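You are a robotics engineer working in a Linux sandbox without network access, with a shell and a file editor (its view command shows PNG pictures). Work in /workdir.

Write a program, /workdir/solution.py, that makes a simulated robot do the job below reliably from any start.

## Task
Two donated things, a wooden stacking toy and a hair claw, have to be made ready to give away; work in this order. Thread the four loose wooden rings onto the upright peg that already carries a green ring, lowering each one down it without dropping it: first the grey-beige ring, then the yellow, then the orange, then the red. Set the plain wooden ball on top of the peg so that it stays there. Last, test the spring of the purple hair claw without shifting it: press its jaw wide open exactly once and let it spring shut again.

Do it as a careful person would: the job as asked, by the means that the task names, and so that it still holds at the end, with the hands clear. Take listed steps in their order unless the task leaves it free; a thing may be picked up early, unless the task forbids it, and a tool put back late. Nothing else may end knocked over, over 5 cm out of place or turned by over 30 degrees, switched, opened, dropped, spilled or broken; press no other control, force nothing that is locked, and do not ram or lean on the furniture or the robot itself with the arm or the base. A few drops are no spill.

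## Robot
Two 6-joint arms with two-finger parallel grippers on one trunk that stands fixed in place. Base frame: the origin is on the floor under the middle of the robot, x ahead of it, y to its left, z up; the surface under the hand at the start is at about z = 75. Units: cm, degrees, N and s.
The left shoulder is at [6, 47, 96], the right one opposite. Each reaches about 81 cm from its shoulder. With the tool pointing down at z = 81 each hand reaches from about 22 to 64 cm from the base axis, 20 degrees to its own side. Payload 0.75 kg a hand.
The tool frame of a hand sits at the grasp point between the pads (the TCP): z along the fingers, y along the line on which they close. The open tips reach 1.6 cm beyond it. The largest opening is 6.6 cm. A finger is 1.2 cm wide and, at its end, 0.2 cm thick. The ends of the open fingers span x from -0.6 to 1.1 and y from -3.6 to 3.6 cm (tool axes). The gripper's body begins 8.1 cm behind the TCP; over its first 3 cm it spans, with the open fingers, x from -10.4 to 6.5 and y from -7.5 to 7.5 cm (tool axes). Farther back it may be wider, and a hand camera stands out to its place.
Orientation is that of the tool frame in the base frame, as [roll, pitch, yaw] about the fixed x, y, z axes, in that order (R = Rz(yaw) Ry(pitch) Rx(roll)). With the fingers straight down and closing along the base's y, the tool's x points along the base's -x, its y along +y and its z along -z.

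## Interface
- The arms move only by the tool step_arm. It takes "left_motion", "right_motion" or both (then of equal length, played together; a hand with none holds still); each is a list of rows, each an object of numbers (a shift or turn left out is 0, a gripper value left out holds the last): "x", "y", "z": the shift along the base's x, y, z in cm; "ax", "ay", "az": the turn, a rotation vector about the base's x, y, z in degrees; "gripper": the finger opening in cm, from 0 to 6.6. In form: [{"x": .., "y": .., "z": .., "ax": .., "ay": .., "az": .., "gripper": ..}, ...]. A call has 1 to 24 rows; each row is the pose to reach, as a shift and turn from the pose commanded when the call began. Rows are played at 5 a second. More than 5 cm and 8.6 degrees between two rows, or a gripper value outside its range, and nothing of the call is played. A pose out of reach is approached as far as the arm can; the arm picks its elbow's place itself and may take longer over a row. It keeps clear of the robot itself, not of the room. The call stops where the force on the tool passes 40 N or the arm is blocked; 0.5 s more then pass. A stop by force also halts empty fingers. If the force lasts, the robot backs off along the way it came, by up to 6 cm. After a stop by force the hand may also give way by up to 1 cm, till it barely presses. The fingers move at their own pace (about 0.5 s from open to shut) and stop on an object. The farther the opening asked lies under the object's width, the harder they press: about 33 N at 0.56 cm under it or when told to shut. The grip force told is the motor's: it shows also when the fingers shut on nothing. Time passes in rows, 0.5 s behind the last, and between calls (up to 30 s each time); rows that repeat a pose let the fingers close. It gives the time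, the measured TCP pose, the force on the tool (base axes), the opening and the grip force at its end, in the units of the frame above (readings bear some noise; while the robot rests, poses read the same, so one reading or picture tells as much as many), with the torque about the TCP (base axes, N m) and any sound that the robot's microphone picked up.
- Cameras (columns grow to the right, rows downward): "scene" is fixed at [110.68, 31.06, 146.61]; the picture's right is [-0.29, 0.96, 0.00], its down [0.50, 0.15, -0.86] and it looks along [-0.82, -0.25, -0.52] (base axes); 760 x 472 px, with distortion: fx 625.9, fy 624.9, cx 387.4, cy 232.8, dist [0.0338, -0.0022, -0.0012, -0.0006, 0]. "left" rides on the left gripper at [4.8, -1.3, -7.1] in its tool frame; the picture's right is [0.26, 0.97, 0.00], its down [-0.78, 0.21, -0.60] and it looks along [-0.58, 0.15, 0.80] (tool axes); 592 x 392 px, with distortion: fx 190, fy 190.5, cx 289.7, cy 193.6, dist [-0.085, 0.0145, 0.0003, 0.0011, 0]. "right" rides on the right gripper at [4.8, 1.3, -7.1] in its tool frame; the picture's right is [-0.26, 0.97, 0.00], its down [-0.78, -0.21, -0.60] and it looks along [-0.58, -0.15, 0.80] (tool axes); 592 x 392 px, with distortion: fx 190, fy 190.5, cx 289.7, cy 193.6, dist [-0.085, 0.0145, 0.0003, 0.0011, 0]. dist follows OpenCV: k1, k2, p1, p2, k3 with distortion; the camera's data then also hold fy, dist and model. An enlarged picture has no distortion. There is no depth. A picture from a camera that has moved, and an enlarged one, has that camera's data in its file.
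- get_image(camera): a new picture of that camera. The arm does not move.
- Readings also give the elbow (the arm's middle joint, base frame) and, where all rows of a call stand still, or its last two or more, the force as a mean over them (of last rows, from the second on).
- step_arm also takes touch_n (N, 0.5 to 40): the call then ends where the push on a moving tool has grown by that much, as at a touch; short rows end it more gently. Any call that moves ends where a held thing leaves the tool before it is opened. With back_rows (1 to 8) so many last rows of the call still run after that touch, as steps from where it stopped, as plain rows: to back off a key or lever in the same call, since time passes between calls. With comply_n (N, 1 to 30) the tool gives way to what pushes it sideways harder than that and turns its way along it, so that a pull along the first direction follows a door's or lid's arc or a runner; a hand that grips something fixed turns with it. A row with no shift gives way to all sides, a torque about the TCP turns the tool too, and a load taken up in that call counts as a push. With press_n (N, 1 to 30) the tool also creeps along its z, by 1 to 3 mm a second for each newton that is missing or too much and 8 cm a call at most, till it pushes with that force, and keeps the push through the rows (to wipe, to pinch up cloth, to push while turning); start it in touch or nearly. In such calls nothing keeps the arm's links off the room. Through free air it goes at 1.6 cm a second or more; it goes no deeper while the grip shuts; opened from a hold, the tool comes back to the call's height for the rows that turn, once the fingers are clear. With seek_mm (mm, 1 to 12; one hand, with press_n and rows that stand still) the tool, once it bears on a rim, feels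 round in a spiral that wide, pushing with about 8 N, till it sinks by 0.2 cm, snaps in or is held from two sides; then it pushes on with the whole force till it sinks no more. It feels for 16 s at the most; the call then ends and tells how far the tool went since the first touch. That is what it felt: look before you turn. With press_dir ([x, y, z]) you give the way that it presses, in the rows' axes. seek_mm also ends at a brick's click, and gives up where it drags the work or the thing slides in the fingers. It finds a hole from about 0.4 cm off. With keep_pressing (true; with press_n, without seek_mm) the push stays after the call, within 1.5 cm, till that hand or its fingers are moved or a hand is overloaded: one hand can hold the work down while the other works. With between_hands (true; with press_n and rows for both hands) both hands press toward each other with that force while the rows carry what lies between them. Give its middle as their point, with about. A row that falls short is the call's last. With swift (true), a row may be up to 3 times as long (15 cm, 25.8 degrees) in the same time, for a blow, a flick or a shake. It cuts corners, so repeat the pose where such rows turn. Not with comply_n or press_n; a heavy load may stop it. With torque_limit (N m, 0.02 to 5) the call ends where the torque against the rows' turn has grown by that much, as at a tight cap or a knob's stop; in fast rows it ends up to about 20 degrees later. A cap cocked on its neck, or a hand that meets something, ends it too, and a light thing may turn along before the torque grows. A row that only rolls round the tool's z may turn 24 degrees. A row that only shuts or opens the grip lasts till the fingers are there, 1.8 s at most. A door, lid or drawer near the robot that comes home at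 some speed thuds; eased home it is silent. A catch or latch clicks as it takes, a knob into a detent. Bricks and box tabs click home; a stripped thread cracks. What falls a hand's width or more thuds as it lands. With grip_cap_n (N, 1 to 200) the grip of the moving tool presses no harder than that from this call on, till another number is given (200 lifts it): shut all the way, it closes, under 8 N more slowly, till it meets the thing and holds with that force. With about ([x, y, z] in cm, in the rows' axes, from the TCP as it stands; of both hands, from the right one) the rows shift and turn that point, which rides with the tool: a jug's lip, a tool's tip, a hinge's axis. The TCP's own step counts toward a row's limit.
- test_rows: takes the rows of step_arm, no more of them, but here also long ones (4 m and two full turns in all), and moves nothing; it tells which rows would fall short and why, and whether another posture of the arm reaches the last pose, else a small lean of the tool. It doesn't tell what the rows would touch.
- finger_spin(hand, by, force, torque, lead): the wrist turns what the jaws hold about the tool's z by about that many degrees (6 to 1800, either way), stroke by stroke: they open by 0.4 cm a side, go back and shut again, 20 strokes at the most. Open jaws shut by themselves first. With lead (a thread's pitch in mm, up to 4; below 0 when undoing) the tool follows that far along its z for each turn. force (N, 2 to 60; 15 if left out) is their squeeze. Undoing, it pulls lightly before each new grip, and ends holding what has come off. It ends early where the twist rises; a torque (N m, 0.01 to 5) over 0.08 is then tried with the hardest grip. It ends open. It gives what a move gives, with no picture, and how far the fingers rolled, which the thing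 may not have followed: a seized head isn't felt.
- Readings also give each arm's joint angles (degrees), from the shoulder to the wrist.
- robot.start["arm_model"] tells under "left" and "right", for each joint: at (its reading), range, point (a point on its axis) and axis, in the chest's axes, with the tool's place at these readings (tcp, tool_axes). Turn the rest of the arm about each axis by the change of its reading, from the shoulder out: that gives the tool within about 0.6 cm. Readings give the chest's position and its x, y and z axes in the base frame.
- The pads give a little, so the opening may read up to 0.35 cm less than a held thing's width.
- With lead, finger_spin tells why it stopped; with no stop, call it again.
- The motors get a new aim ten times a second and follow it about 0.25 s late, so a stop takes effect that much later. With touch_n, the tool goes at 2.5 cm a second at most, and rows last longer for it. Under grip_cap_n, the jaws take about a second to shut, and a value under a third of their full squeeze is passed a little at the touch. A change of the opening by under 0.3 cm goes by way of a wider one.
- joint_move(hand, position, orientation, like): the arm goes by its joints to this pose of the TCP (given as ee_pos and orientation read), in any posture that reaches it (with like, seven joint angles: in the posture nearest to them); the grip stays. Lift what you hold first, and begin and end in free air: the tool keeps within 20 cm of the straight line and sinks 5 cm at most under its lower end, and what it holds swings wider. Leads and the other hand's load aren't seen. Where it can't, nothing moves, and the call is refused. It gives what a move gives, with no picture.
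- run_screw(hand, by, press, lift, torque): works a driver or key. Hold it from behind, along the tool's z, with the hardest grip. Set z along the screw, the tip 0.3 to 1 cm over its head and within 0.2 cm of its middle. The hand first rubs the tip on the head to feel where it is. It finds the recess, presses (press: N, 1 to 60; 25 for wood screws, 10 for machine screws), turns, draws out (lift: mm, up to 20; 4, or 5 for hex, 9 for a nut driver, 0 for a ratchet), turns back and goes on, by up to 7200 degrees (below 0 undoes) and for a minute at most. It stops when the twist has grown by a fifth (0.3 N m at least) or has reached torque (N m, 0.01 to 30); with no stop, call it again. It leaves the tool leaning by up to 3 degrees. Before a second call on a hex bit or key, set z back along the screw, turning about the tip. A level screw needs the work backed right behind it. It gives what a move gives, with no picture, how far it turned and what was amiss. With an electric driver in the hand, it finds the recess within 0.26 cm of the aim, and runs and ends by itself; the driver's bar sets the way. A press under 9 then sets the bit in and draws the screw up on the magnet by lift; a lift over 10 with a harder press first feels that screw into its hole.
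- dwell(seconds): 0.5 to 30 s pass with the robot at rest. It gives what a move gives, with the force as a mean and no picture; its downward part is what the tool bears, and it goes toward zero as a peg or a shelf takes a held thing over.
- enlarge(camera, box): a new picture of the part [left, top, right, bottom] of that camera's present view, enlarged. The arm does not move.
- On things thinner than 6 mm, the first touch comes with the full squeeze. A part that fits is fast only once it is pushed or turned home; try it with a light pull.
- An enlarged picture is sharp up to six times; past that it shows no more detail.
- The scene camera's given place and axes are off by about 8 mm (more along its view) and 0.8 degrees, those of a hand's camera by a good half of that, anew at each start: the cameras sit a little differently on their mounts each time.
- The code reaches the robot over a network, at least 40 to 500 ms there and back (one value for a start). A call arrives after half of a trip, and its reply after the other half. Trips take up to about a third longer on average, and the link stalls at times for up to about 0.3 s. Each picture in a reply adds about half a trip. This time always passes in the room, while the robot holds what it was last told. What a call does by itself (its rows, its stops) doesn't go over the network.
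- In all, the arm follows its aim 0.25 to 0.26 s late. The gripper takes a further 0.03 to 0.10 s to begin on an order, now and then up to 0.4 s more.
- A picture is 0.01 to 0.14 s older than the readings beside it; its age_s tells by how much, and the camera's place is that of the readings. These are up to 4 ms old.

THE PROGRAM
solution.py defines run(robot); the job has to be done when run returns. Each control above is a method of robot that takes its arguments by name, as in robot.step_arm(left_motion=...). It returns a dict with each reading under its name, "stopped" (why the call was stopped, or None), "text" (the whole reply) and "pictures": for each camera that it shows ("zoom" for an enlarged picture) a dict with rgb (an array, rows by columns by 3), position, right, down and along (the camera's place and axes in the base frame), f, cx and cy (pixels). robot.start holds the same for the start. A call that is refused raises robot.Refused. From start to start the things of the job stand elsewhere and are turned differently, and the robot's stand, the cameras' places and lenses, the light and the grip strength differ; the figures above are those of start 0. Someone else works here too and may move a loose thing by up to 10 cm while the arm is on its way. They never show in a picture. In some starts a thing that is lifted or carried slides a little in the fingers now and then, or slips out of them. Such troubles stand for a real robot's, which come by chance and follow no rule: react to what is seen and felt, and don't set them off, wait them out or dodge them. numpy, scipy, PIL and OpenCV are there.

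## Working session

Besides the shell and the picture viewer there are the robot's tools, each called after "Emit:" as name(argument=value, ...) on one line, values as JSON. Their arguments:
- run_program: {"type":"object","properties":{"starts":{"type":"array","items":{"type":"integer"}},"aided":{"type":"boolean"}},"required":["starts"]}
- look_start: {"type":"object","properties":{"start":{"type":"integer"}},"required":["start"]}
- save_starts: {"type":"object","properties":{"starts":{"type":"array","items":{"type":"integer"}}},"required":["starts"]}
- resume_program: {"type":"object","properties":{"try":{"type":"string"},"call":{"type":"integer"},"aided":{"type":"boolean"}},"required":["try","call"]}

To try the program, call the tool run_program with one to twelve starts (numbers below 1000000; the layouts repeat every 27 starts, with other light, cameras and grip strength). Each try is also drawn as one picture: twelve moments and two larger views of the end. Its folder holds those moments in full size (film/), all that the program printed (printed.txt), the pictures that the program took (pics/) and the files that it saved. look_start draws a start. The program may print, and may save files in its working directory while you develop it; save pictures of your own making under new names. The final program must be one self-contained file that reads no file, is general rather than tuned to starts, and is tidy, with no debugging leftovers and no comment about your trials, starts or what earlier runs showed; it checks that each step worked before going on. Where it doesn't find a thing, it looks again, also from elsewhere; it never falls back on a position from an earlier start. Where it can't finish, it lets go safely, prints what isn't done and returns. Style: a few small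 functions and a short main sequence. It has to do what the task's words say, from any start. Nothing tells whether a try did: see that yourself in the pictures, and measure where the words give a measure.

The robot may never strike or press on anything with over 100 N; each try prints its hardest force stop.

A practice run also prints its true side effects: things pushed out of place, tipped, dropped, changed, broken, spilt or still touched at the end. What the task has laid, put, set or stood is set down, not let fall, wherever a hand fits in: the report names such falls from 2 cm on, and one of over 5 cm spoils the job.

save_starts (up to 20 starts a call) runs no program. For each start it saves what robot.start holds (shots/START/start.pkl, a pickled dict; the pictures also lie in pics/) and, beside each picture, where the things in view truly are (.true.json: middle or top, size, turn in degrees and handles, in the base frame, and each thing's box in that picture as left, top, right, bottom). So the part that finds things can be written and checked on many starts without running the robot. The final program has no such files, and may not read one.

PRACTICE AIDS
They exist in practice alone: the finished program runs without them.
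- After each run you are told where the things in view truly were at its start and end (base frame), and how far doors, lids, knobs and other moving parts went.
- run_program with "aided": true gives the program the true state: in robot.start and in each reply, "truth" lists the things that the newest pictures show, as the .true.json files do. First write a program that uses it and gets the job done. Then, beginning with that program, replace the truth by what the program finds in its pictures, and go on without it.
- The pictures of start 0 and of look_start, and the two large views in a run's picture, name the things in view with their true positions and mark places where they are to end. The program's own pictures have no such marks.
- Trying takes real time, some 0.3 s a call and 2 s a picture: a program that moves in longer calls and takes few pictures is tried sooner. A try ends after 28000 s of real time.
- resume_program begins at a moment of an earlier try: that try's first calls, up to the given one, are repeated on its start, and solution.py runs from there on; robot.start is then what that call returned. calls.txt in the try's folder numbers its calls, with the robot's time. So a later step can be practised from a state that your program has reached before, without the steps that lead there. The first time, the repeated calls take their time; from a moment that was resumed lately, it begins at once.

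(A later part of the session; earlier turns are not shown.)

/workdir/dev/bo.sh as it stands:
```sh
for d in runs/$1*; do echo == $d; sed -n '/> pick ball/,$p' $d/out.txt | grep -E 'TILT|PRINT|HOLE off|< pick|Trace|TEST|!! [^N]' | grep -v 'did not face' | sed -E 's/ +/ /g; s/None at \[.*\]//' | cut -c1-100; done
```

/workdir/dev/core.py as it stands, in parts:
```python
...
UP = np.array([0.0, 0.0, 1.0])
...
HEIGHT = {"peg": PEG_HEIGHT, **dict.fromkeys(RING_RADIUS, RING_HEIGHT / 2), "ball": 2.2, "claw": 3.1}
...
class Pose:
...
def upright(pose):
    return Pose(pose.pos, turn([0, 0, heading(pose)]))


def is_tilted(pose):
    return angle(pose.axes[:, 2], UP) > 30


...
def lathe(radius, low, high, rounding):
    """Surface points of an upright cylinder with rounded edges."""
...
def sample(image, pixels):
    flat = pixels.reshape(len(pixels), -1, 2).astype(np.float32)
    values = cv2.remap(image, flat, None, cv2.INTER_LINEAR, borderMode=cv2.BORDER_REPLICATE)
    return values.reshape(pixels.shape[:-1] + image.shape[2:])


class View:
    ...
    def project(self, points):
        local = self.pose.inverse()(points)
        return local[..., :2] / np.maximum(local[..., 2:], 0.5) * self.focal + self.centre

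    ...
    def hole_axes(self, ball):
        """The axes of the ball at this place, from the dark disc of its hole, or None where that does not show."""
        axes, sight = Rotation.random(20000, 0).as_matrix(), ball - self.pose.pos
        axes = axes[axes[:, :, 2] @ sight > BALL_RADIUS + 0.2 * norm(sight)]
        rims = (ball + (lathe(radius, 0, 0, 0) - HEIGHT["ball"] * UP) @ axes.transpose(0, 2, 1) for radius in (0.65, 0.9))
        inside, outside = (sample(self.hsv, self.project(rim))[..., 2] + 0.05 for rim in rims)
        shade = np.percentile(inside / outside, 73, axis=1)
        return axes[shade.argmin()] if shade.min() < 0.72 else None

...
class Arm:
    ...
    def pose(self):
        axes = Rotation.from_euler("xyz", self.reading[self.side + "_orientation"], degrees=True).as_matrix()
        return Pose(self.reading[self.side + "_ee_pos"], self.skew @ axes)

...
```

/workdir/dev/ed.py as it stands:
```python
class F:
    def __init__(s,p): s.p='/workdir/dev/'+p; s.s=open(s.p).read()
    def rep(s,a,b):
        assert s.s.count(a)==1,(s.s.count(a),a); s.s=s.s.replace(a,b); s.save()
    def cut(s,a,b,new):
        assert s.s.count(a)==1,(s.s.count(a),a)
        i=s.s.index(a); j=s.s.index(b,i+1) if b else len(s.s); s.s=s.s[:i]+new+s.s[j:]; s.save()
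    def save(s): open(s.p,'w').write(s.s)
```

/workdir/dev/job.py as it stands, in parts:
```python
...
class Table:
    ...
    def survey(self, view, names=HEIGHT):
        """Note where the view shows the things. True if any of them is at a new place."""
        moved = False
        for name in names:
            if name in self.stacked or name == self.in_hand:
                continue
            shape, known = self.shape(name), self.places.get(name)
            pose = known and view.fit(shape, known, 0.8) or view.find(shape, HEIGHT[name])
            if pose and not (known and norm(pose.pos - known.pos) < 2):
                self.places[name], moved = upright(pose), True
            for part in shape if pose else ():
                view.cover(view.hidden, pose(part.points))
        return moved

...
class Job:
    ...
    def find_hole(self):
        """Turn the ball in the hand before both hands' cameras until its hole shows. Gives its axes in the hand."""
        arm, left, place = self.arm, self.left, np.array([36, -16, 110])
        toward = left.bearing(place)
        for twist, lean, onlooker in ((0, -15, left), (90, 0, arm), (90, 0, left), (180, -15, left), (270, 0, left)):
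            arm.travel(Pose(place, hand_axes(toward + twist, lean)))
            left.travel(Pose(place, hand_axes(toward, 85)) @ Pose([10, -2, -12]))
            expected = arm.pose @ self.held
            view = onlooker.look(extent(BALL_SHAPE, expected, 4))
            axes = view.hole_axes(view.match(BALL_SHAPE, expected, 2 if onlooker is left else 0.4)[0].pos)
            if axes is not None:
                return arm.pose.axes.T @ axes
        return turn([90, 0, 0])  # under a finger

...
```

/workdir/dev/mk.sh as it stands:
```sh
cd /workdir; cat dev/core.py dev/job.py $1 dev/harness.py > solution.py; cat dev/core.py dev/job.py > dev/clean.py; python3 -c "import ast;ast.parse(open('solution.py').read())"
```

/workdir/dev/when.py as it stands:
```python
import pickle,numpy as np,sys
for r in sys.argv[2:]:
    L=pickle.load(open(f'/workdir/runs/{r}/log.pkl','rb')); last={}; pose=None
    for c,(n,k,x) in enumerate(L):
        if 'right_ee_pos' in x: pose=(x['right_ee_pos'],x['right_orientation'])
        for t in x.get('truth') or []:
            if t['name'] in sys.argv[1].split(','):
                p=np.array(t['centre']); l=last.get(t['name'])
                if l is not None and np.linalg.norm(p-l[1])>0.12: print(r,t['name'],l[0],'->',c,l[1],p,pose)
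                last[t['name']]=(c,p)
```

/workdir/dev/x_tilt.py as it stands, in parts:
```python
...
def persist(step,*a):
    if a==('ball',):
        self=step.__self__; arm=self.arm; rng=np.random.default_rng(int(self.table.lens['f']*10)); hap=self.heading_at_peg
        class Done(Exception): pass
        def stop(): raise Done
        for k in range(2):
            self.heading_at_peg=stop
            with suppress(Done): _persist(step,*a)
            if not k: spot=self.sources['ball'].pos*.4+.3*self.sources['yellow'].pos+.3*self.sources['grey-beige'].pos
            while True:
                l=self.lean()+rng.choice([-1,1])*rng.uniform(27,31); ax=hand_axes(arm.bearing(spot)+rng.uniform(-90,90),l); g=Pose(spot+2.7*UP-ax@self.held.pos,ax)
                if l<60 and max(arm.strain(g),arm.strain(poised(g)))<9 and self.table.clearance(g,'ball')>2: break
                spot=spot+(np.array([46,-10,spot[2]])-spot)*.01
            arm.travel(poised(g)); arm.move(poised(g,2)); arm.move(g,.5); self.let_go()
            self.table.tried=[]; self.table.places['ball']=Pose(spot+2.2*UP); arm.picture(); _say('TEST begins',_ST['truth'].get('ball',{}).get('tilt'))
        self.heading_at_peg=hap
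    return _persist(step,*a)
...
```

```bash
cd /workdir/dev && python3 - <<'E'
from ed import F
j=F('job.py'); c=F('core.py')
j.rep('(180, -15, left)','(180, -30, left)')
j.rep('''                self.places[name], moved = upright(pose), True
''','''                self.places[name] = Pose(pose.pos, known.axes) if known and is_tilted(known) else upright(pose)
                moved = True
''')
c.rep('''        rims = (ball + (lathe(radius, 0, 0, 0) - HEIGHT["ball"] * UP) @ axes.transpose(0, 2, 1) for radius in (0.65, 0.9))
        inside, outside = (sample(self.hsv, self.project(rim))[..., 2] + 0.05 for rim in rims)
''','''        rims = ((lathe(radius, 0, 0, 0) - HEIGHT["ball"] * UP) @ axes.transpose(0, 2, 1) for radius in (0.65, 0.9))
        inside, outside = (sample(self.hsv, self.project(ball + rim))[..., 2] + 0.05 for rim in rims)
''')
x=F('x_tilt.py'); x.rep("for k in range(2)","for k in range(1)")
E
cd .. && sh dev/mk.sh dev/x_tilt.py; awk 'length>120' dev/clean.py
```

```text
(no output)
```

Emit:
run_program(starts=[48,49,50,51,52], aided=true)

```text
start 48: the program ran to its end; ended at 625 s after 423 calls; force stops 0; side effects: none; picture: runs/039_start48/film.png
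truly, at the start (base frame, cm): stacking ring middle [49.3, -17.6, 75.9], turned -61.0 degrees; stacking peg middle [32.6, -25.1, 81.3], turned -78.0 degrees; stacking ring middle [38.8, -15.5, 75.9], turned -120.0 degrees; stacking ring middle [34.0, -34.1, 75.9], turned -27.0 degrees; stacking ring middle [23.5, -22.9, 75.9], turned 0.0 degrees; wooden ball middle [44.8, 5.3, 77.2], turned -89.0 degrees; hair claw jaw middle [30.8, 0.0, 76.7], turned to -0.0 degrees (shut 0.0, open 60.0); gift box lid middle [49.9, 27.0, 83.9], turned -88.0 degrees; stacking ring middle [32.6, -25.1, 77.7], turned -78.0 degrees; packing card middle [42.0, 59.0, 75.0], turned -90.0 degrees; nail polish bottle cap middle [48.1, -56.7, 79.5], turned -90.0 degrees; ink pad middle [54.0, 55.0, 75.8], turned -90.0 degrees; nail polish bottle cap middle [47.5, -59.7, 79.5], turned -90.0 degrees; nail polish bottle cap middle [45.1, -61.8, 79.5], turned -90.0 degrees; nail polish bottle cap middle [52.3, -55.5, 79.5], turned -90.0 degrees; rubber stamp middle [52.0, 65.0, 78.9], turned -90.0 degrees
truly, at the end (base frame, cm): stacking ring middle [32.5, -25.3, 79.6], turned -36.0 degrees; stacking peg middle [32.5, -25.1, 81.3], turned -78.0 degrees; stacking ring middle [32.4, -25.3, 81.4], turned -30.0 degrees; stacking ring middle [32.4, -25.2, 83.3], turned -109.0 degrees; stacking ring middle [32.5, -25.1, 85.1], turned -105.0 degrees; wooden ball middle [32.4, -25.2, 88.3], turned 91.0 degrees; hair claw jaw middle [30.9, 0.0, 76.7], turned to -0.0 degrees (shut 0.0, open 60.0); hair claw middle [28.5, 0.1, 77.2], turned -91.0 degrees; stacking ring middle [32.6, -25.1, 77.7], turned -78.0 degrees; gift box lid middle [49.9, 27.0, 83.9], turned -88.0 degrees; packing card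 middle [42.0, 59.0, 75.0], turned -90.0 degrees; ink pad middle [54.0, 55.0, 75.8], turned -90.0 degrees; gift box middle [49.9, 27.0, 79.8], turned -88.0 degrees; rubber stamp middle [52.0, 65.0, 78.9], turned -90.0 degrees; kitchen scale tare button middle [63.4, 51.5, 76.9], slid to -0.0 (shut 0.0, open 0.2); song book middle [51.1, -33.0, 75.6], turned -102.0 degrees
truly, parts that move: hair claw jaw turns from 0 (shut) to 60 (open) degrees: -0 at the start, -0 to 60 on the way, -0 at the end; kitchen scale tare button slides from 0 (shut) to 2 (open) mm: -0 at the start, -0 to -0 on the way, -0 at the end; rear wheels turns from 0 (shut) to 360 (open) degrees: -0 at the start, -0 to -0 on the way, -0 at the end; front wheels turns from 0 (shut) to 360 (open) degrees: -0 at the start, -0 to -0 on the way, -0 at the end
Trying again: the ball's hole did not face down.
Trying again: the ball's hole did not face down.
Trying again: the ball's hole did not face down.

start 49: the program ran to its end; ended at 777 s after 453 calls; force stops 1, the hardest at 40 N; side effects: none; picture: runs/039_start49/film.png
truly, at the start (base frame, cm): stacking ring middle [62.6, -16.4, 75.9], turned 112.0 degrees; stacking peg middle [44.3, -25.0, 81.3], turned 87.0 degrees; stacking ring middle [52.2, -10.4, 75.9], turned -114.0 degrees; stacking ring middle [46.5, -36.7, 75.9], turned 62.0 degrees; stacking ring middle [27.8, -25.9, 75.9], turned -115.0 degrees; wooden ball middle [56.9, 3.1, 77.2], turned 27.0 degrees; hair claw jaw middle [40.8, 0.0, 76.7], turned to -0.0 degrees (shut 0.0, open 60.0); hair claw middle [38.4, 0.0, 77.2], turned -90.0 degrees; stacking ring middle [44.3, -25.0, 77.7], turned 87.0 degrees; nail polish bottle cap middle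 [58.1, -56.7, 79.5], turned -90.0 degrees; nail polish bottle cap middle [57.5, -59.7, 79.5], turned -90.0 degrees; nail polish bottle cap middle [55.1, -61.8, 79.5], turned -90.0 degrees; nail polish bottle cap middle [52.7, -63.9, 79.5], turned -90.0 degrees; song book middle [61.1, -33.0, 75.6], turned -102.0 degrees; rice cake bag middle [38.6, -63.9, 76.4], turned -167.0 degrees; nail polish bottle cap middle [62.3, -55.5, 79.5], turned -90.0 degrees
truly, at the end (base frame, cm): stacking ring middle [44.2, -24.9, 79.6], turned 115.0 degrees; stacking peg middle [44.3, -25.0, 81.3], turned 87.0 degrees; stacking ring middle [44.2, -24.9, 81.4], turned -119.0 degrees; stacking ring middle [44.2, -24.8, 83.3], turned 17.0 degrees; stacking ring middle [44.1, -25.0, 85.1], turned 148.0 degrees; wooden ball middle [44.2, -24.9, 88.3], turned 3.0 degrees; hair claw jaw middle [41.1, 0.1, 76.7], turned to -0.0 degrees (shut 0.0, open 60.0); hair claw middle [38.7, 0.0, 77.2], turned -89.0 degrees; stacking ring middle [44.3, -25.0, 77.7], turned 87.0 degrees; gift box lid middle [59.9, 27.0, 83.9], turned -88.0 degrees; packing card middle [52.0, 59.0, 75.0], turned -90.0 degrees; gift box middle [59.9, 27.0, 79.8], turned -88.0 degrees; ink pad middle [64.0, 55.0, 75.8], turned -90.0 degrees; rubber stamp middle [62.0, 65.0, 78.9], turned -90.0 degrees; song book middle [61.1, -33.0, 75.6], turned -102.0 degrees
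truly, parts that move: hair claw jaw turns from 0 (shut) to 60 (open) degrees: -0 at the start, -0 to 60 on the way, -0 at the end; rear wheels turns from 0 (shut) to 360 (open) degrees: -0 at the start, -0 to -0 on the way, -0 at the end; front wheels turns from 0 (shut) to 360 (open) degrees: -0 at the start, -0 to -0 on the way, -0 at the end
Trying again: the arm was stopped: stopped in row 5 (right hand): the force on the tool passed its limit at 40 N (the readings are from after the stop); the commanded pose is now the measured one.
Trying again: the ball's hole did not face down.
Trying again: the ball's hole did not face down.
Trying again: the hand is held back.
Trying again: the ball's hole did not face down.
Trying again: the ball's hole did not face down.

start 50: the program ran to its end; ended at 880 s after 464 calls; force stops 0; side effects: none; picture: runs/039_start50/film.png
truly, at the start (base frame, cm): stacking ring middle [51.4, -16.8, 75.9], turned 77.0 degrees; stacking peg middle [35.7, -21.9, 81.3], turned 96.0 degrees; stacking ring middle [40.6, -11.6, 75.9], turned -108.0 degrees; stacking ring middle [38.9, -35.0, 75.9], turned -84.0 degrees; stacking ring middle [22.4, -21.4, 75.9], turned 25.0 degrees; wooden ball middle [60.8, -17.2, 77.2], turned 52.0 degrees; hair claw jaw middle [35.8, 0.0, 76.7], turned to -0.0 degrees (shut 0.0, open 60.0); stacking ring middle [35.7, -21.9, 77.7], turned 96.0 degrees; gift box lid middle [54.9, 27.0, 83.9], turned -88.0 degrees; packing card middle [47.0, 59.0, 75.0], turned -90.0 degrees; ink pad middle [59.0, 55.0, 75.8], turned -90.0 degrees; song book middle [56.1, -33.0, 75.6], turned -102.0 degrees; gift box middle [54.9, 27.0, 79.8], turned -88.0 degrees; rubber stamp middle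 [57.0, 65.0, 78.9], turned -90.0 degrees; nail polish bottle cap middle [53.1, -56.7, 79.5], turned -90.0 degrees; nail polish bottle cap middle [57.3, -55.5, 79.5], turned -90.0 degrees
truly, at the end (base frame, cm): stacking ring middle [35.7, -21.9, 79.6], turned 62.0 degrees; stacking peg middle [35.7, -21.9, 81.3], turned 95.0 degrees; stacking ring middle [35.5, -22.0, 81.4], turned 5.0 degrees; stacking ring middle [35.5, -22.1, 83.3], turned -138.0 degrees; stacking ring middle [35.6, -22.0, 85.1], turned -94.0 degrees; wooden ball middle [35.7, -22.0, 88.3], turned 63.0 degrees; hair claw jaw middle [35.8, 0.0, 76.7], turned to -0.0 degrees (shut 0.0, open 60.0); hair claw middle [33.4, 0.0, 77.2], turned -90.0 degrees; stacking ring middle [35.7, -21.9, 77.7], turned 95.0 degrees; gift box lid middle [54.9, 27.0, 83.9], turned -88.0 degrees; packing card middle [47.0, 59.0, 75.0], turned -90.0 degrees; gift box middle [54.9, 27.0, 79.8], turned -88.0 degrees; ink pad middle [59.0, 55.0, 75.8], turned -90.0 degrees; rubber stamp middle [57.0, 65.0, 78.9], turned -90.0 degrees; kitchen scale tare button middle [68.4, 51.5, 76.9], slid to -0.0 (shut 0.0, open 0.2); song book middle [56.3, -33.2, 75.6], turned -103.0 degrees
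truly, parts that move: hair claw jaw turns from 0 (shut) to 60 (open) degrees: -0 at the start, -0 to 60 on the way, -0 at the end; kitchen scale tare button slides from 0 (shut) to 2 (open) mm: -0 at the start, -0 to -0 on the way, -0 at the end; rear wheels turns from 0 (shut) to 360 (open) degrees: -0 at the start, -0 to -0 on the way, -0 at the end; front wheels turns from 0 (shut) to 360 (open) degrees: -0 at the start, -0 to -0 on the way, -0 at the end
Trying again: the ball's hole did not face down.
Trying again: the ball's hole did not face down.
Trying again: the ball's hole did not face down.
Trying again: the ball's hole did not face down.
Trying again: the ball's hole did not face down.
Trying again: the ball's hole did not face down.

start 51: the program ran to its end; ended at 860 s after 445 calls; force stops 0; side effects: none; picture: runs/039_start51/film.png
truly, at the start (base frame, cm): stacking ring middle [50.4, -16.3, 75.9], turned -131.0 degrees; stacking peg middle [36.5, -25.0, 81.3], turned -64.0 degrees; stacking ring middle [41.4, -14.4, 75.9], turned 89.0 degrees; stacking ring middle [38.4, -39.2, 75.9], turned -74.0 degrees; stacking ring middle [25.3, -31.7, 75.9], turned -30.0 degrees; wooden ball middle [59.4, 0.9, 77.2], turned -79.0 degrees; hair claw jaw middle [35.8, 0.0, 76.7], turned to -0.0 degrees (shut 0.0, open 60.0); gift box lid middle [54.9, 27.0, 83.9], turned -88.0 degrees; packing card middle [47.0, 59.0, 75.0], turned -90.0 degrees; ink pad middle [59.0, 55.0, 75.8], turned -90.0 degrees; gift box middle [54.9, 27.0, 79.8], turned -88.0 degrees; rubber stamp middle [57.0, 65.0, 78.9], turned -90.0 degrees; kitchen scale tare button middle [68.4, 51.5, 76.9], slid to -0.0 (shut 0.0, open 0.2); stacking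 ring middle [36.5, -25.0, 77.7], turned -64.0 degrees
truly, at the end (base frame, cm): stacking ring middle [36.4, -25.1, 79.6], turned -102.0 degrees; stacking peg middle [36.5, -25.0, 81.3], turned -64.0 degrees; stacking ring middle [36.3, -25.0, 81.4], turned 93.0 degrees; stacking ring middle [36.3, -25.0, 83.3], turned -121.0 degrees; stacking ring middle [36.4, -25.1, 85.1], turned -105.0 degrees; wooden ball middle [36.4, -25.1, 88.3], turned 159.0 degrees; hair claw jaw middle [36.1, 0.2, 76.7], turned to -0.0 degrees (shut 0.0, open 60.0); hair claw middle [33.6, 0.2, 77.2], turned -90.0 degrees; stacking ring middle [36.5, -25.0, 77.7], turned -64.0 degrees; gift box lid middle [54.9, 27.0, 83.9], turned -88.0 degrees; packing card middle [47.0, 59.0, 75.0], turned -90.0 degrees; gift box middle [54.9, 27.0, 79.8], turned -88.0 degrees; ink pad middle [59.0, 55.0, 75.8], turned -90.0 degrees; rubber stamp middle [57.0, 65.0, 78.9], turned -90.0 degrees; kitchen scale tare button middle [68.4, 51.5, 76.9], slid to -0.0 (shut 0.0, open 0.2); song book middle [56.1, -33.0, 75.6], turned -102.0 degrees
truly, parts that move: hair claw jaw turns from 0 (shut) to 60 (open) degrees: -0 at the start, -0 to 60 on the way, -0 at the end; kitchen scale tare button slides from 0 (shut) to 2 (open) mm: -0 at the start, -0 to -0 on the way, -0 at the end; rear wheels turns from 0 (shut) to 360 (open) degrees: -0 at the start, -0 to -0 on the way, -0 at the end; front wheels turns from 0 (shut) to 360 (open) degrees: -0 at the start, -0 to -0 on the way, -0 at the end
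Trying again: the ball's hole did not face down.
Trying again: the ball's hole did not face down.
Trying again: the ball's hole did not face down.
Trying again: the ball's hole did not face down.
Trying again: the ball's hole did not face down.
Trying again: the ball's hole did not face down.

start 52: the program ran to its end; ended at 640 s after 415 calls; force stops 0; side effects: none; picture: runs/039_start52/film.png
truly, at the start (base frame, cm): stacking ring middle [54.7, -17.9, 75.9], turned -137.0 degrees; stacking peg middle [35.1, -23.3, 81.3], turned 79.0 degrees; stacking ring middle [37.0, -13.0, 75.9], turned -90.0 degrees; stacking ring middle [24.9, -32.4, 75.9], turned 10.0 degrees; stacking ring middle [22.5, -22.3, 75.9], turned -102.0 degrees; wooden ball middle [57.3, -8.0, 77.2], turned 31.0 degrees; hair claw jaw middle [30.8, 0.0, 76.7], turned to -0.0 degrees (shut 0.0, open 60.0); hair claw middle [28.4, 0.0, 77.2], turned -90.0 degrees; stacking ring middle [35.1, -23.3, 77.7], turned 79.0 degrees; nail polish bottle cap middle [48.1, -56.7, 79.5], turned -90.0 degrees; gift box lid middle [49.9, 27.0, 83.9], turned -88.0 degrees; nail polish bottle cap middle [52.3, -55.5, 79.5], turned -90.0 degrees; nail polish bottle cap middle [47.5, -59.7, 79.5], turned -90.0 degrees; nail polish bottle cap middle [45.1, -61.8, 79.5], turned -90.0 degrees; nail polish bottle cap middle [50.8, -58.2, 79.5], turned -90.0 degrees; nail polish bottle cap middle [42.7, -63.9, 79.5], turned -90.0 degrees
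truly, at the end (base frame, cm): stacking ring middle [35.0, -23.3, 79.6], turned -108.0 degrees; stacking peg middle [35.1, -23.3, 81.3], turned 79.0 degrees; stacking ring middle [34.9, -23.3, 81.4], turned -8.0 degrees; stacking ring middle [34.9, -23.4, 83.3], turned -89.0 degrees; stacking ring middle [34.9, -23.5, 85.1], turned 142.0 degrees; wooden ball middle [35.0, -23.4, 88.3], turned -9.0 degrees; hair claw jaw middle [30.9, 0.1, 76.7], turned to -0.0 degrees (shut 0.0, open 60.0); hair claw middle [28.4, 0.1, 77.2], turned -91.0 degrees; stacking ring middle [35.0, -23.3, 77.7], turned 79.0 degrees; gift box lid middle [49.9, 27.0, 83.9], turned -88.0 degrees; packing card middle [42.0, 59.0, 75.0], turned -90.0 degrees; gift box middle [49.9, 27.0, 79.8], turned -88.0 degrees; rubber stamp middle [52.0, 65.0, 78.9], turned -90.0 degrees; song book middle [51.1, -33.0, 75.6], turned -102.0 degrees
truly, parts that move: hair claw jaw turns from 0 (shut) to 60 (open) degrees: -0 at the start, -0 to 60 on the way, -0 at the end; rear wheels turns from 0 (shut) to 360 (open) degrees: -0 at the start, -0 to -0 on the way, -0 at the end; front wheels turns from 0 (shut) to 360 (open) degrees: -0 at the start, -0 to -0 on the way, -0 at the end
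Trying again: the ball's hole did not face down.
Trying again: the ball's hole did not face down.
Trying again: the ball's hole did not face down.
```

```bash
cd /workdir && sh dev/bo.sh 039 | grep -vE 'pick|TILT after|HOLE off by [^9]' | cut -c1-80; grep -h 'HOLE shade' runs/03[5-9]*/out.txt | awk '{print $5}' | sort -n | uniq -c | awk '{printf "%s:%s ",$2,$1}'
```

```text
== runs/039_start48
268 329s TEST begins 151
303 391s TILT before 86 [49.4, -17.4, 77.3] Fz 8.2 dz -0.88 lean -45 twist 89
335 455s TILT before 60 [49.5, -17.4, 77.2] Fz 7.2 dz -1.05 lean 55 twist -81
365 516s TILT before 14 [49.7, -17.4, 77.5] Fz 7.9 dz -0.53 lean 16 twist 0
== runs/039_start49
172 300s !! stopped in row 5 (right hand): the force on the tool passed its limi
172 300s PRINT Trying again: the arm was stopped: stopped in row 5 (right hand):
201 357s TEST begins 122
242 432s TILT before 91 [27.0, -25.9, 77.2] Fz 9.8 dz -0.31 lean -45 twist -109
311 506s TILT before 110 [28.9, -25.2, 77.8] Fz 5.4 dz -0.48 lean 50 twist -120
327 534s PRINT Trying again: the hand is held back.
362 598s TILT before 124 [29.1, -27.5, 77.7] Fz 5.8 dz -0.57 lean 49 twist -111
391 659s TILT before 23 [30.2, -26.5, 77.8] Fz 5.4 dz -0.41 lean 55 twist -101
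== runs/039_start50
196 345s TEST begins 151
226 405s TILT before 129 [51.1, -22.4, 77.2] Fz 9.9 dz -0.01 lean -45 twist -99
257 473s TILT before 77 [50.4, -22.7, 77.2] Fz 8.8 dz -0.2 lean 55 twist 80
297 552s TILT before 119 [51.2, -18.8, 77.3] Fz 9.2 dz 0.02 lean 50 twist 80
328 622s TILT before 38 [50.9, -18.8, 77.5] Fz 8.9 dz -0.01 lean 50 twist 80
368 701s TILT before 72 [51.3, -17.1, 77.3] Fz 9.7 dz -0.03 lean -45 twist -89
399 768s TILT before 18 [52.0, -16.6, 77.5] Fz 10.2 dz -0.34 lean 16 twist 0
== runs/039_start51
190 343s TEST begins 151
226 412s TILT before 123 [41.0, -14.3, 77.2] Fz 9.7 dz 0.02 lean 55 twist -70
255 474s TILT before 25 [40.3, -13.8, 77.5] Fz 9.9 dz -0.26 lean 55 twist -70
290 546s TILT before 131 [50.4, -16.3, 77.2] Fz 7.1 dz 0.02 lean -45 twist 89
320 612s TILT before 31 [40.9, -14.3, 77.5] Fz 6.8 dz 0.01 lean 55 twist -70
347 661s HOLE off by 92 in hand [ 0.99 -0.01 -0.13]
354 681s TILT before 55 [42.7, -13.8, 77.2] Fz 8.5 dz -0.07 lean 50 twist -70
385 749s TILT before 2 [25.3, -31.6, 77.3] Fz 7.2 dz -0.31 lean 35 twist 60
== runs/039_start52
250 338s TEST begins 151
289 405s TILT before 93 [49.7, -18.3, 77.5] Fz 4.7 dz -0.82 lean -45 twist 89
325 472s TILT before 125 [52.1, -24.3, 77.7] Fz 6.7 dz -0.93 lean -45 twist 89
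356 535s TILT before 16 [54.0, -16.5, 77.5] Fz 8.3 dz -0.14 lean 56 twist 40
0.24:1 0.27:1 0.28:2 0.29:5 0.3:8 0.31:8 0.32:13 0.33:6 0.34:4 0.35:6 0.36:8 0.37:5 0.38:2 0.39:2 0.4:2 0.41:4 0.42:1 0.43:1 0.44:1 0.45:2 0.46:2 0.48:1 0.5:3 0.52:4 0.53:2 0.54:2 0.56:1 0.57:4 0.58:1 0.6:1 0.61:3 0.63:1 0.66:2 0.67:1 0.68:1 0.69:1 0.7:2 0.71:1 0.75:4 0.78:1 0.79:1 0.8:1 0.81:3 0.82:4 0.83:7 0.84:7 0.85:2 0.86:1 0.87:1 0.88:2 0.89:1 0.9:1 0.91:11 0.92:13 0.93:8 0.94:7 0.95:18 0.96:26 0.97:11 
```

```bash
cd /workdir; ls runs | tail -20; ls runs/039_start49; sed -n '/^16[0-9]/p;/^17[0-6]/p' runs/039_start49/out.txt | cut -c1-260
```

```text
035_start41
035_start42
035_start43
036_start44
036_start45
036_start46
036_start47
037_start44
037_start45
037_start46
037_start47
038_start44
038_start45
038_start46
038_start47
039_start48
039_start49
039_start50
039_start51
039_start52
calls.txt
film
film.png
fits.pkl
ims.pkl
log.pkl
out.txt
pics
printed.txt
solution.py
160   276s   fit#135 ball share 0.92 like 1.00 ok d [1.21 0.23 0.8 ] [-0.  0. -0.] err [ 0.11 -0.44 -0.17] true [56.9, 3.1, 77.2] tilt 0
161   281s     mv [  3.98   3.16 -11.57] miss [-0.17 -0.09 -1.27] F [4.3, 4.6, -1.2] w 6.59
162   283s     mv [0.17 0.09 1.27] miss [ 0.01 -0.05 -0.82] F [22.7, 20.8, -2.7] w 6.59
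163   283s   fit#136 ball share 0.91 like 1.00 ok d [ 0.23 -0.14  0.17] [ 0. -0. -0.] err [ 0.34 -0.58 -0.  ] true [56.9, 3.1, 77.2] tilt 0
164   286s     mv [ 0.91  0.6  -2.61] miss [-0.13  0.07  0.78] F [-6.7, -4.9, -1.4] w 6.59
165   287s     mv [ 0.13 -0.07 -0.78] miss [0.05 0.07 0.16] F [7.3, 7.2, 0.4] w 6.59
166   287s   fit#137 ball share 0.94 like 1.00 ok d [-0.03 -0.06  0.01] [-0. -0.  0.] err [ 0.31 -0.63  0.01] true [56.9, 3.1, 77.2] tilt 0
167   290s     mv [ 0.3   0.25 -2.15] miss [-0.17 -0.14 -0.26] F [-16.3, -15.1, -0.2] w 6.59
168   292s     mv [0.17 0.14 0.26] miss [0.13 0.09 0.48] F [-5.9, -5.7, 1.9] w 6.59
169   294s     mv [-0.13 -0.09 -0.48] miss [0.24 0.2  0.6 ] F [-18.7, -18.7, 4.1] w 6.59
170   296s     mv [-0.24 -0.2  -0.6 ] miss [-0.26 -0.32 -1.32] F [13.2, 12.5, -3.1] w 6.59
171   298s     mv [0.26 0.32 1.32] miss [0.14 0.23 0.36] F [16.6, 16.9, -2.2] w 6.59
172   300s !! stopped in row 5 (right hand): the force on the tool passed its limit at 40 N (the readings are from after the stop); the commanded pose is now the measured one ['stopped in row 5 (right hand): the force on the tool passed its limit at 40 N (the 
172   300s PRINT Trying again: the arm was stopped: stopped in row 5 (right hand): the force on the tool passed its limit at 40 N (the readings are from after the stop); the commanded pose is now the measured one.
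172   300s > let_go
173   302s !! None ['right hand out of reach, approached as far as the arm can: row 9 (row 9: joint 2 at its end (1 is at the shoulder); short by 1.5 cm and 0.0 degrees)']
173   302s     mv [ 0.    0.   18.52] miss [ 0.15  0.01 -7.58] F [-7.2, -6.8, 1.8] w 6.59
173   302s < let_go None at [57.17  2.44 88.92] lean 35 w 6.59
173   302s > pick ball
174   302s !! None ['right hand would fall short: row 9 (row 9: joint 2 at its end (1 is at the shoulder); short by 0.3 cm and 0.0 degrees; no clear posture reaches the last pose from here; it does with the tool turned by [11.0, -22.0, -17.0] degrees about the
175   304s !! None ['right hand out of reach, approached as far as the arm can: row 2 (row 2: joint 2 at its end (1 is at the shoulder); short by 0.6 cm and 0.0 degrees)']
175   304s     mv [0.   0.   7.58] miss [-0.29 -0.29 -8.  ] F [-3.1, -3.0, -0.1] w 6.59
```

```bash
cd /workdir; python3 dev/when.py 'wooden ball' 039_start49 | head -60; wc -l dev/core.py dev/job.py; cat dev/mk.sh
```

```text
039_start49 wooden ball 189 -> 190 [56.9  3.1 77.2] [57.   3.1 77.3] ([57.46, 2.21, 78.26], [175.9, 45.4, -121.4])
039_start49 wooden ball 190 -> 191 [57.   3.1 77.3] [53.9 -4.2 95.7] ([54.17, -4.92, 96.68], [175.9, 45.4, -121.1])
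039_start49 wooden ball 191 -> 192 [53.9 -4.2 95.7] [ 36.5 -15.3 107.4] ([36.36, -15.6, 108.31], [-176.5, -16.9, 112.7])
039_start49 wooden ball 192 -> 193 [ 36.5 -15.3 107.4] [ 36.4 -15.4 107.4] ([36.35, -15.7, 108.35], [-176.5, -17.0, 112.6])
039_start49 wooden ball 195 -> 196 [ 36.4 -15.4 107.5] [53.7 -7.8 92.7] ([53.62, -8.09, 93.27], [178.3, 12.9, -160.6])
039_start49 wooden ball 196 -> 197 [53.7 -7.8 92.7] [52.7 -8.2 81.1] ([52.81, -8.65, 81.67], [176.8, 16.8, -160.3])
039_start49 wooden ball 197 -> 198 [52.7 -8.2 81.1] [53.  -7.9 78.2] ([53.14, -8.36, 78.68], [177.1, 16.4, -160.5])
039_start49 wooden ball 198 -> 199 [53.  -7.9 78.2] [60.9 -9.3 77.2] ([53.18, -8.4, 78.69], [177.2, 16.5, -160.4])
039_start49 wooden ball 222 -> 223 [60.9 -9.3 77.2] [ 58.9 -10.9  95.4] ([59.21, -11.35, 96.29], [176.7, 29.7, -149.6])
039_start49 wooden ball 223 -> 224 [ 58.9 -10.9  95.4] [ 36.4 -14.9 107.5] ([36.39, -15.7, 108.36], [-176.7, -17.0, 112.7])
039_start49 wooden ball 226 -> 227 [ 36.4 -15.  107.5] [ 36.  -15.8 107.5] ([36.41, -15.72, 108.26], [178.2, -3.4, -157.0])
039_start49 wooden ball 232 -> 233 [ 36.  -15.8 107.6] [ 36.8 -16.1 108.3] ([36.29, -15.56, 108.14], [176.4, -28.0, -65.6])
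039_start49 wooden ball 236 -> 237 [ 36.8 -16.2 108.3] [ 36.7 -16.2 108.4] ([36.27, -15.61, 108.17], [176.4, -28.2, -65.3])
039_start49 wooden ball 237 -> 238 [ 36.7 -16.2 108.4] [ 27.7 -26.1  94.9] ([28.64, -26.68, 95.76], [-176.4, -47.6, 109.7])
039_start49 wooden ball 238 -> 239 [ 27.7 -26.1  94.9] [ 27.5 -26.   80.3] ([28.81, -26.76, 80.72], [-179.6, -47.8, 110.3])
039_start49 wooden ball 239 -> 240 [ 27.5 -26.   80.3] [ 26.9 -26.   77.5] ([28.31, -26.74, 77.84], [-177.8, -47.8, 110.0])
039_start49 wooden ball 240 -> 241 [ 26.9 -26.   77.5] [ 27.  -25.9  77.2] ([28.36, -26.68, 77.53], [-178.5, -48.0, 110.4])
039_start49 wooden ball 242 -> 243 [ 27.  -25.9  77.2] [ 27.5 -24.9  77.2] ([28.43, -26.77, 77.42], [-178.7, -47.6, 110.7])
039_start49 wooden ball 290 -> 291 [ 27.5 -24.9  77.2] [ 27.5 -24.7  77.2] ([26.76, -25.17, 77.54], [-178.8, -17.2, -28.6])
039_start49 wooden ball 291 -> 292 [ 27.5 -24.7  77.2] [ 28.1 -24.8  95.9] ([26.89, -24.85, 96.12], [-179.2, -17.2, -28.3])
039_start49 wooden ball 292 -> 293 [ 28.1 -24.8  95.9] [ 36.1 -15.4 107. ] ([36.17, -15.85, 107.89], [-175.7, -16.8, 112.3])
039_start49 wooden ball 293 -> 294 [ 36.1 -15.4 107. ] [ 36.1 -15.3 107.1] ([36.2, -15.85, 108.06], [-176.0, -16.9, 112.3])
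039_start49 wooden ball 295 -> 296 [ 36.1 -15.3 107.1] [ 36.3 -15.9 107.5] ([36.37, -15.66, 108.26], [178.0, -3.2, -156.9])
039_start49 wooden ball 306 -> 307 [ 36.2 -15.9 107.6] [ 26.2 -15.6  95.6] ([25.82, -15.8, 96.01], [-176.8, 48.1, 104.0])
039_start49 wooden ball 307 -> 308 [ 26.2 -15.6  95.6] [ 28.4 -23.6  80.7] ([27.75, -23.96, 81.17], [-177.6, 47.5, 103.3])
039_start49 wooden ball 308 -> 309 [ 28.4 -23.6  80.7] [ 28.9 -25.3  78.2] ([28.24, -25.64, 78.73], [-177.8, 47.3, 103.2])
039_start49 wooden ball 309 -> 310 [ 28.9 -25.3  78.2] [ 28.9 -25.2  77.8] ([28.22, -25.65, 78.25], [-177.8, 47.0, 103.2])
039_start49 wooden ball 311 -> 312 [ 28.9 -25.2  77.8] [ 28.1 -28.1  77.2] ([28.22, -25.68, 78.17], [-177.8, 47.1, 103.1])
039_start49 wooden ball 312 -> 313 [ 28.1 -28.1  77.2] [ 27.9 -28.3  77.2] ([28.21, -25.63, 95.8], [-176.7, 48.0, 103.8])
039_start49 wooden ball 343 -> 344 [ 27.9 -28.3  77.2] [ 28.4 -28.5  95. ] ([28.39, -27.96, 96.13], [178.6, 22.4, -63.7])
039_start49 wooden ball 344 -> 345 [ 28.4 -28.5  95. ] [ 36.3 -15.2 107.7] ([36.26, -15.74, 108.53], [-176.9, -17.1, 112.9])
039_start49 wooden ball 347 -> 348 [ 36.3 -15.3 107.7] [ 36.3 -15.8 107.6] ([36.42, -15.73, 108.33], [178.0, -3.2, -157.1])
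039_start49 wooden ball 357 -> 358 [ 36.3 -15.8 107.6] [ 25.5 -18.4  95.7] ([24.88, -18.7, 96.05], [-177.3, 47.8, 110.2])
039_start49 wooden ball 358 -> 359 [ 25.5 -18.4  95.7] [ 28.5 -26.1  80.8] ([27.77, -26.6, 81.21], [-177.9, 47.3, 109.1])
039_start49 wooden ball 359 -> 360 [ 28.5 -26.1  80.8] [ 29.1 -27.6  78.3] ([28.36, -28.1, 78.74], [-178.3, 47.2, 108.8])
039_start49 wooden ball 360 -> 361 [ 29.1 -27.6  78.3] [ 29.1 -27.5  77.7] ([28.33, -28.06, 78.17], [-178.5, 46.8, 108.6])
039_start49 wooden ball 362 -> 363 [ 29.1 -27.5  77.7] [ 28.7 -27.6  77.2] ([28.35, -28.08, 78.14], [-178.6, 46.9, 108.5])
039_start49 wooden ball 380 -> 381 [ 28.7 -27.7  77.2] [ 29.4 -27.7  95.3] ([30.35, -28.13, 96.15], [-178.1, -47.9, 116.9])
039_start49 wooden ball 381 -> 382 [ 29.4 -27.7  95.3] [ 36.  -15.6 108.5] ([35.97, -16.19, 109.32], [-178.1, -17.6, 112.9])
039_start49 wooden ball 382 -> 383 [ 36.  -15.6 108.5] [ 36.1 -15.6 108.6] ([36.04, -16.14, 109.42], [-178.2, -17.6, 112.9])
039_start49 wooden ball 386 -> 387 [ 36.1 -15.5 108.7] [ 24.1 -15.9  96. ] ([23.52, -16.42, 96.25], [-178.3, 51.4, 118.7])
039_start49 wooden ball 387 -> 388 [ 24.1 -15.9  96. ] [ 29.4 -25.2  80.9] ([28.71, -25.96, 81.22], [-177.9, 53.2, 119.0])
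039_start49 wooden ball 388 -> 389 [ 29.4 -25.2  80.9] [ 30.2 -26.6  78.2] ([29.49, -27.33, 78.6], [-178.5, 52.3, 118.6])
039_start49 wooden ball 389 -> 390 [ 30.2 -26.6  78.2] [ 30.2 -26.5  77.8] ([29.47, -27.29, 78.19], [-178.7, 51.9, 118.4])
039_start49 wooden ball 391 -> 392 [ 30.2 -26.5  77.8] [ 29.6 -25.8  77.2] ([29.46, -27.35, 78.14], [-178.6, 52.0, 118.4])
039_start49 wooden ball 408 -> 409 [ 29.6 -25.8  77.2] [ 29.5 -25.7  77.3] ([30.59, -25.69, 78.35], [178.6, 42.7, -72.9])
039_start49 wooden ball 409 -> 410 [ 29.5 -25.7  77.3] [ 32.3 -32.2  94.7] ([32.91, -31.96, 96.15], [177.8, 42.8, -73.4])
039_start49 wooden ball 410 -> 411 [ 32.3 -32.2  94.7] [ 36.2 -15.4 107.7] ([36.23, -15.88, 108.5], [-176.6, -17.1, 112.8])
039_start49 wooden ball 411 -> 412 [ 36.2 -15.4 107.7] [ 36.3 -15.3 107.7] ([36.25, -15.86, 108.53], [-176.7, -17.1, 112.7])
039_start49 wooden ball 413 -> 414 [ 36.3 -15.3 107.7] [ 36.3 -15.4 107.8] ([36.24, -15.86, 108.55], [-176.8, -17.2, 112.7])
039_start49 wooden ball 415 -> 416 [ 36.3 -15.4 107.8] [ 39.5 -25.   95.1] ([39.52, -25.63, 95.51], [178.4, 36.8, -173.3])
039_start49 wooden ball 417 -> 418 [ 39.5 -25.   95.1] [ 44.8 -24.9  91.8] ([44.93, -25.71, 92.23], [176.9, 38.4, -174.4])
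039_start49 wooden ball 418 -> 419 [ 44.8 -24.9  91.8] [ 45.1 -24.6  91.7] ([45.2, -25.45, 92.2], [177.5, 38.6, -173.5])
039_start49 wooden ball 420 -> 421 [ 45.1 -24.6  91.7] [ 44.  -25.2  90.2] ([44.09, -26.01, 90.65], [177.3, 37.7, -173.8])
039_start49 wooden ball 421 -> 422 [ 44.  -25.2  90.2] [ 44.6 -25.   90.5] ([44.76, -25.93, 90.97], [177.3, 39.0, -174.2])
039_start49 wooden ball 422 -> 423 [ 44.6 -25.   90.5] [ 44.2 -24.9  90.3] ([44.37, -25.75, 90.76], [176.8, 38.1, -174.0])
039_start49 wooden ball 423 -> 424 [ 44.2 -24.9  90.3] [ 44.3 -25.   90.3] ([44.44, -25.91, 90.8], [177.4, 38.2, -173.7])
039_start49 wooden ball 425 -> 426 [ 44.3 -25.   90.3] [ 44.1 -25.1  88.8] ([44.29, -26.03, 89.29], [177.4, 38.1, -173.4])
039_start49 wooden ball 427 -> 428 [ 44.1 -25.1  88.8] [ 44.2 -24.9  88.6] ([44.42, -25.83, 89.14], [177.3, 38.9, -174.0])
039_start49 wooden ball 429 -> 430 [ 44.2 -24.9  88.7] [ 44.2 -24.9  88.3] ([44.34, -25.81, 89.07], [177.2, 38.6, -174.2])
  542 dev/core.py
  456 dev/job.py
  998 total
cd /workdir; cat dev/core.py dev/job.py $1 dev/harness.py > solution.py; cat dev/core.py dev/job.py > dev/clean.py; python3 -c "import ast;ast.parse(open('solution.py').read())"
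```

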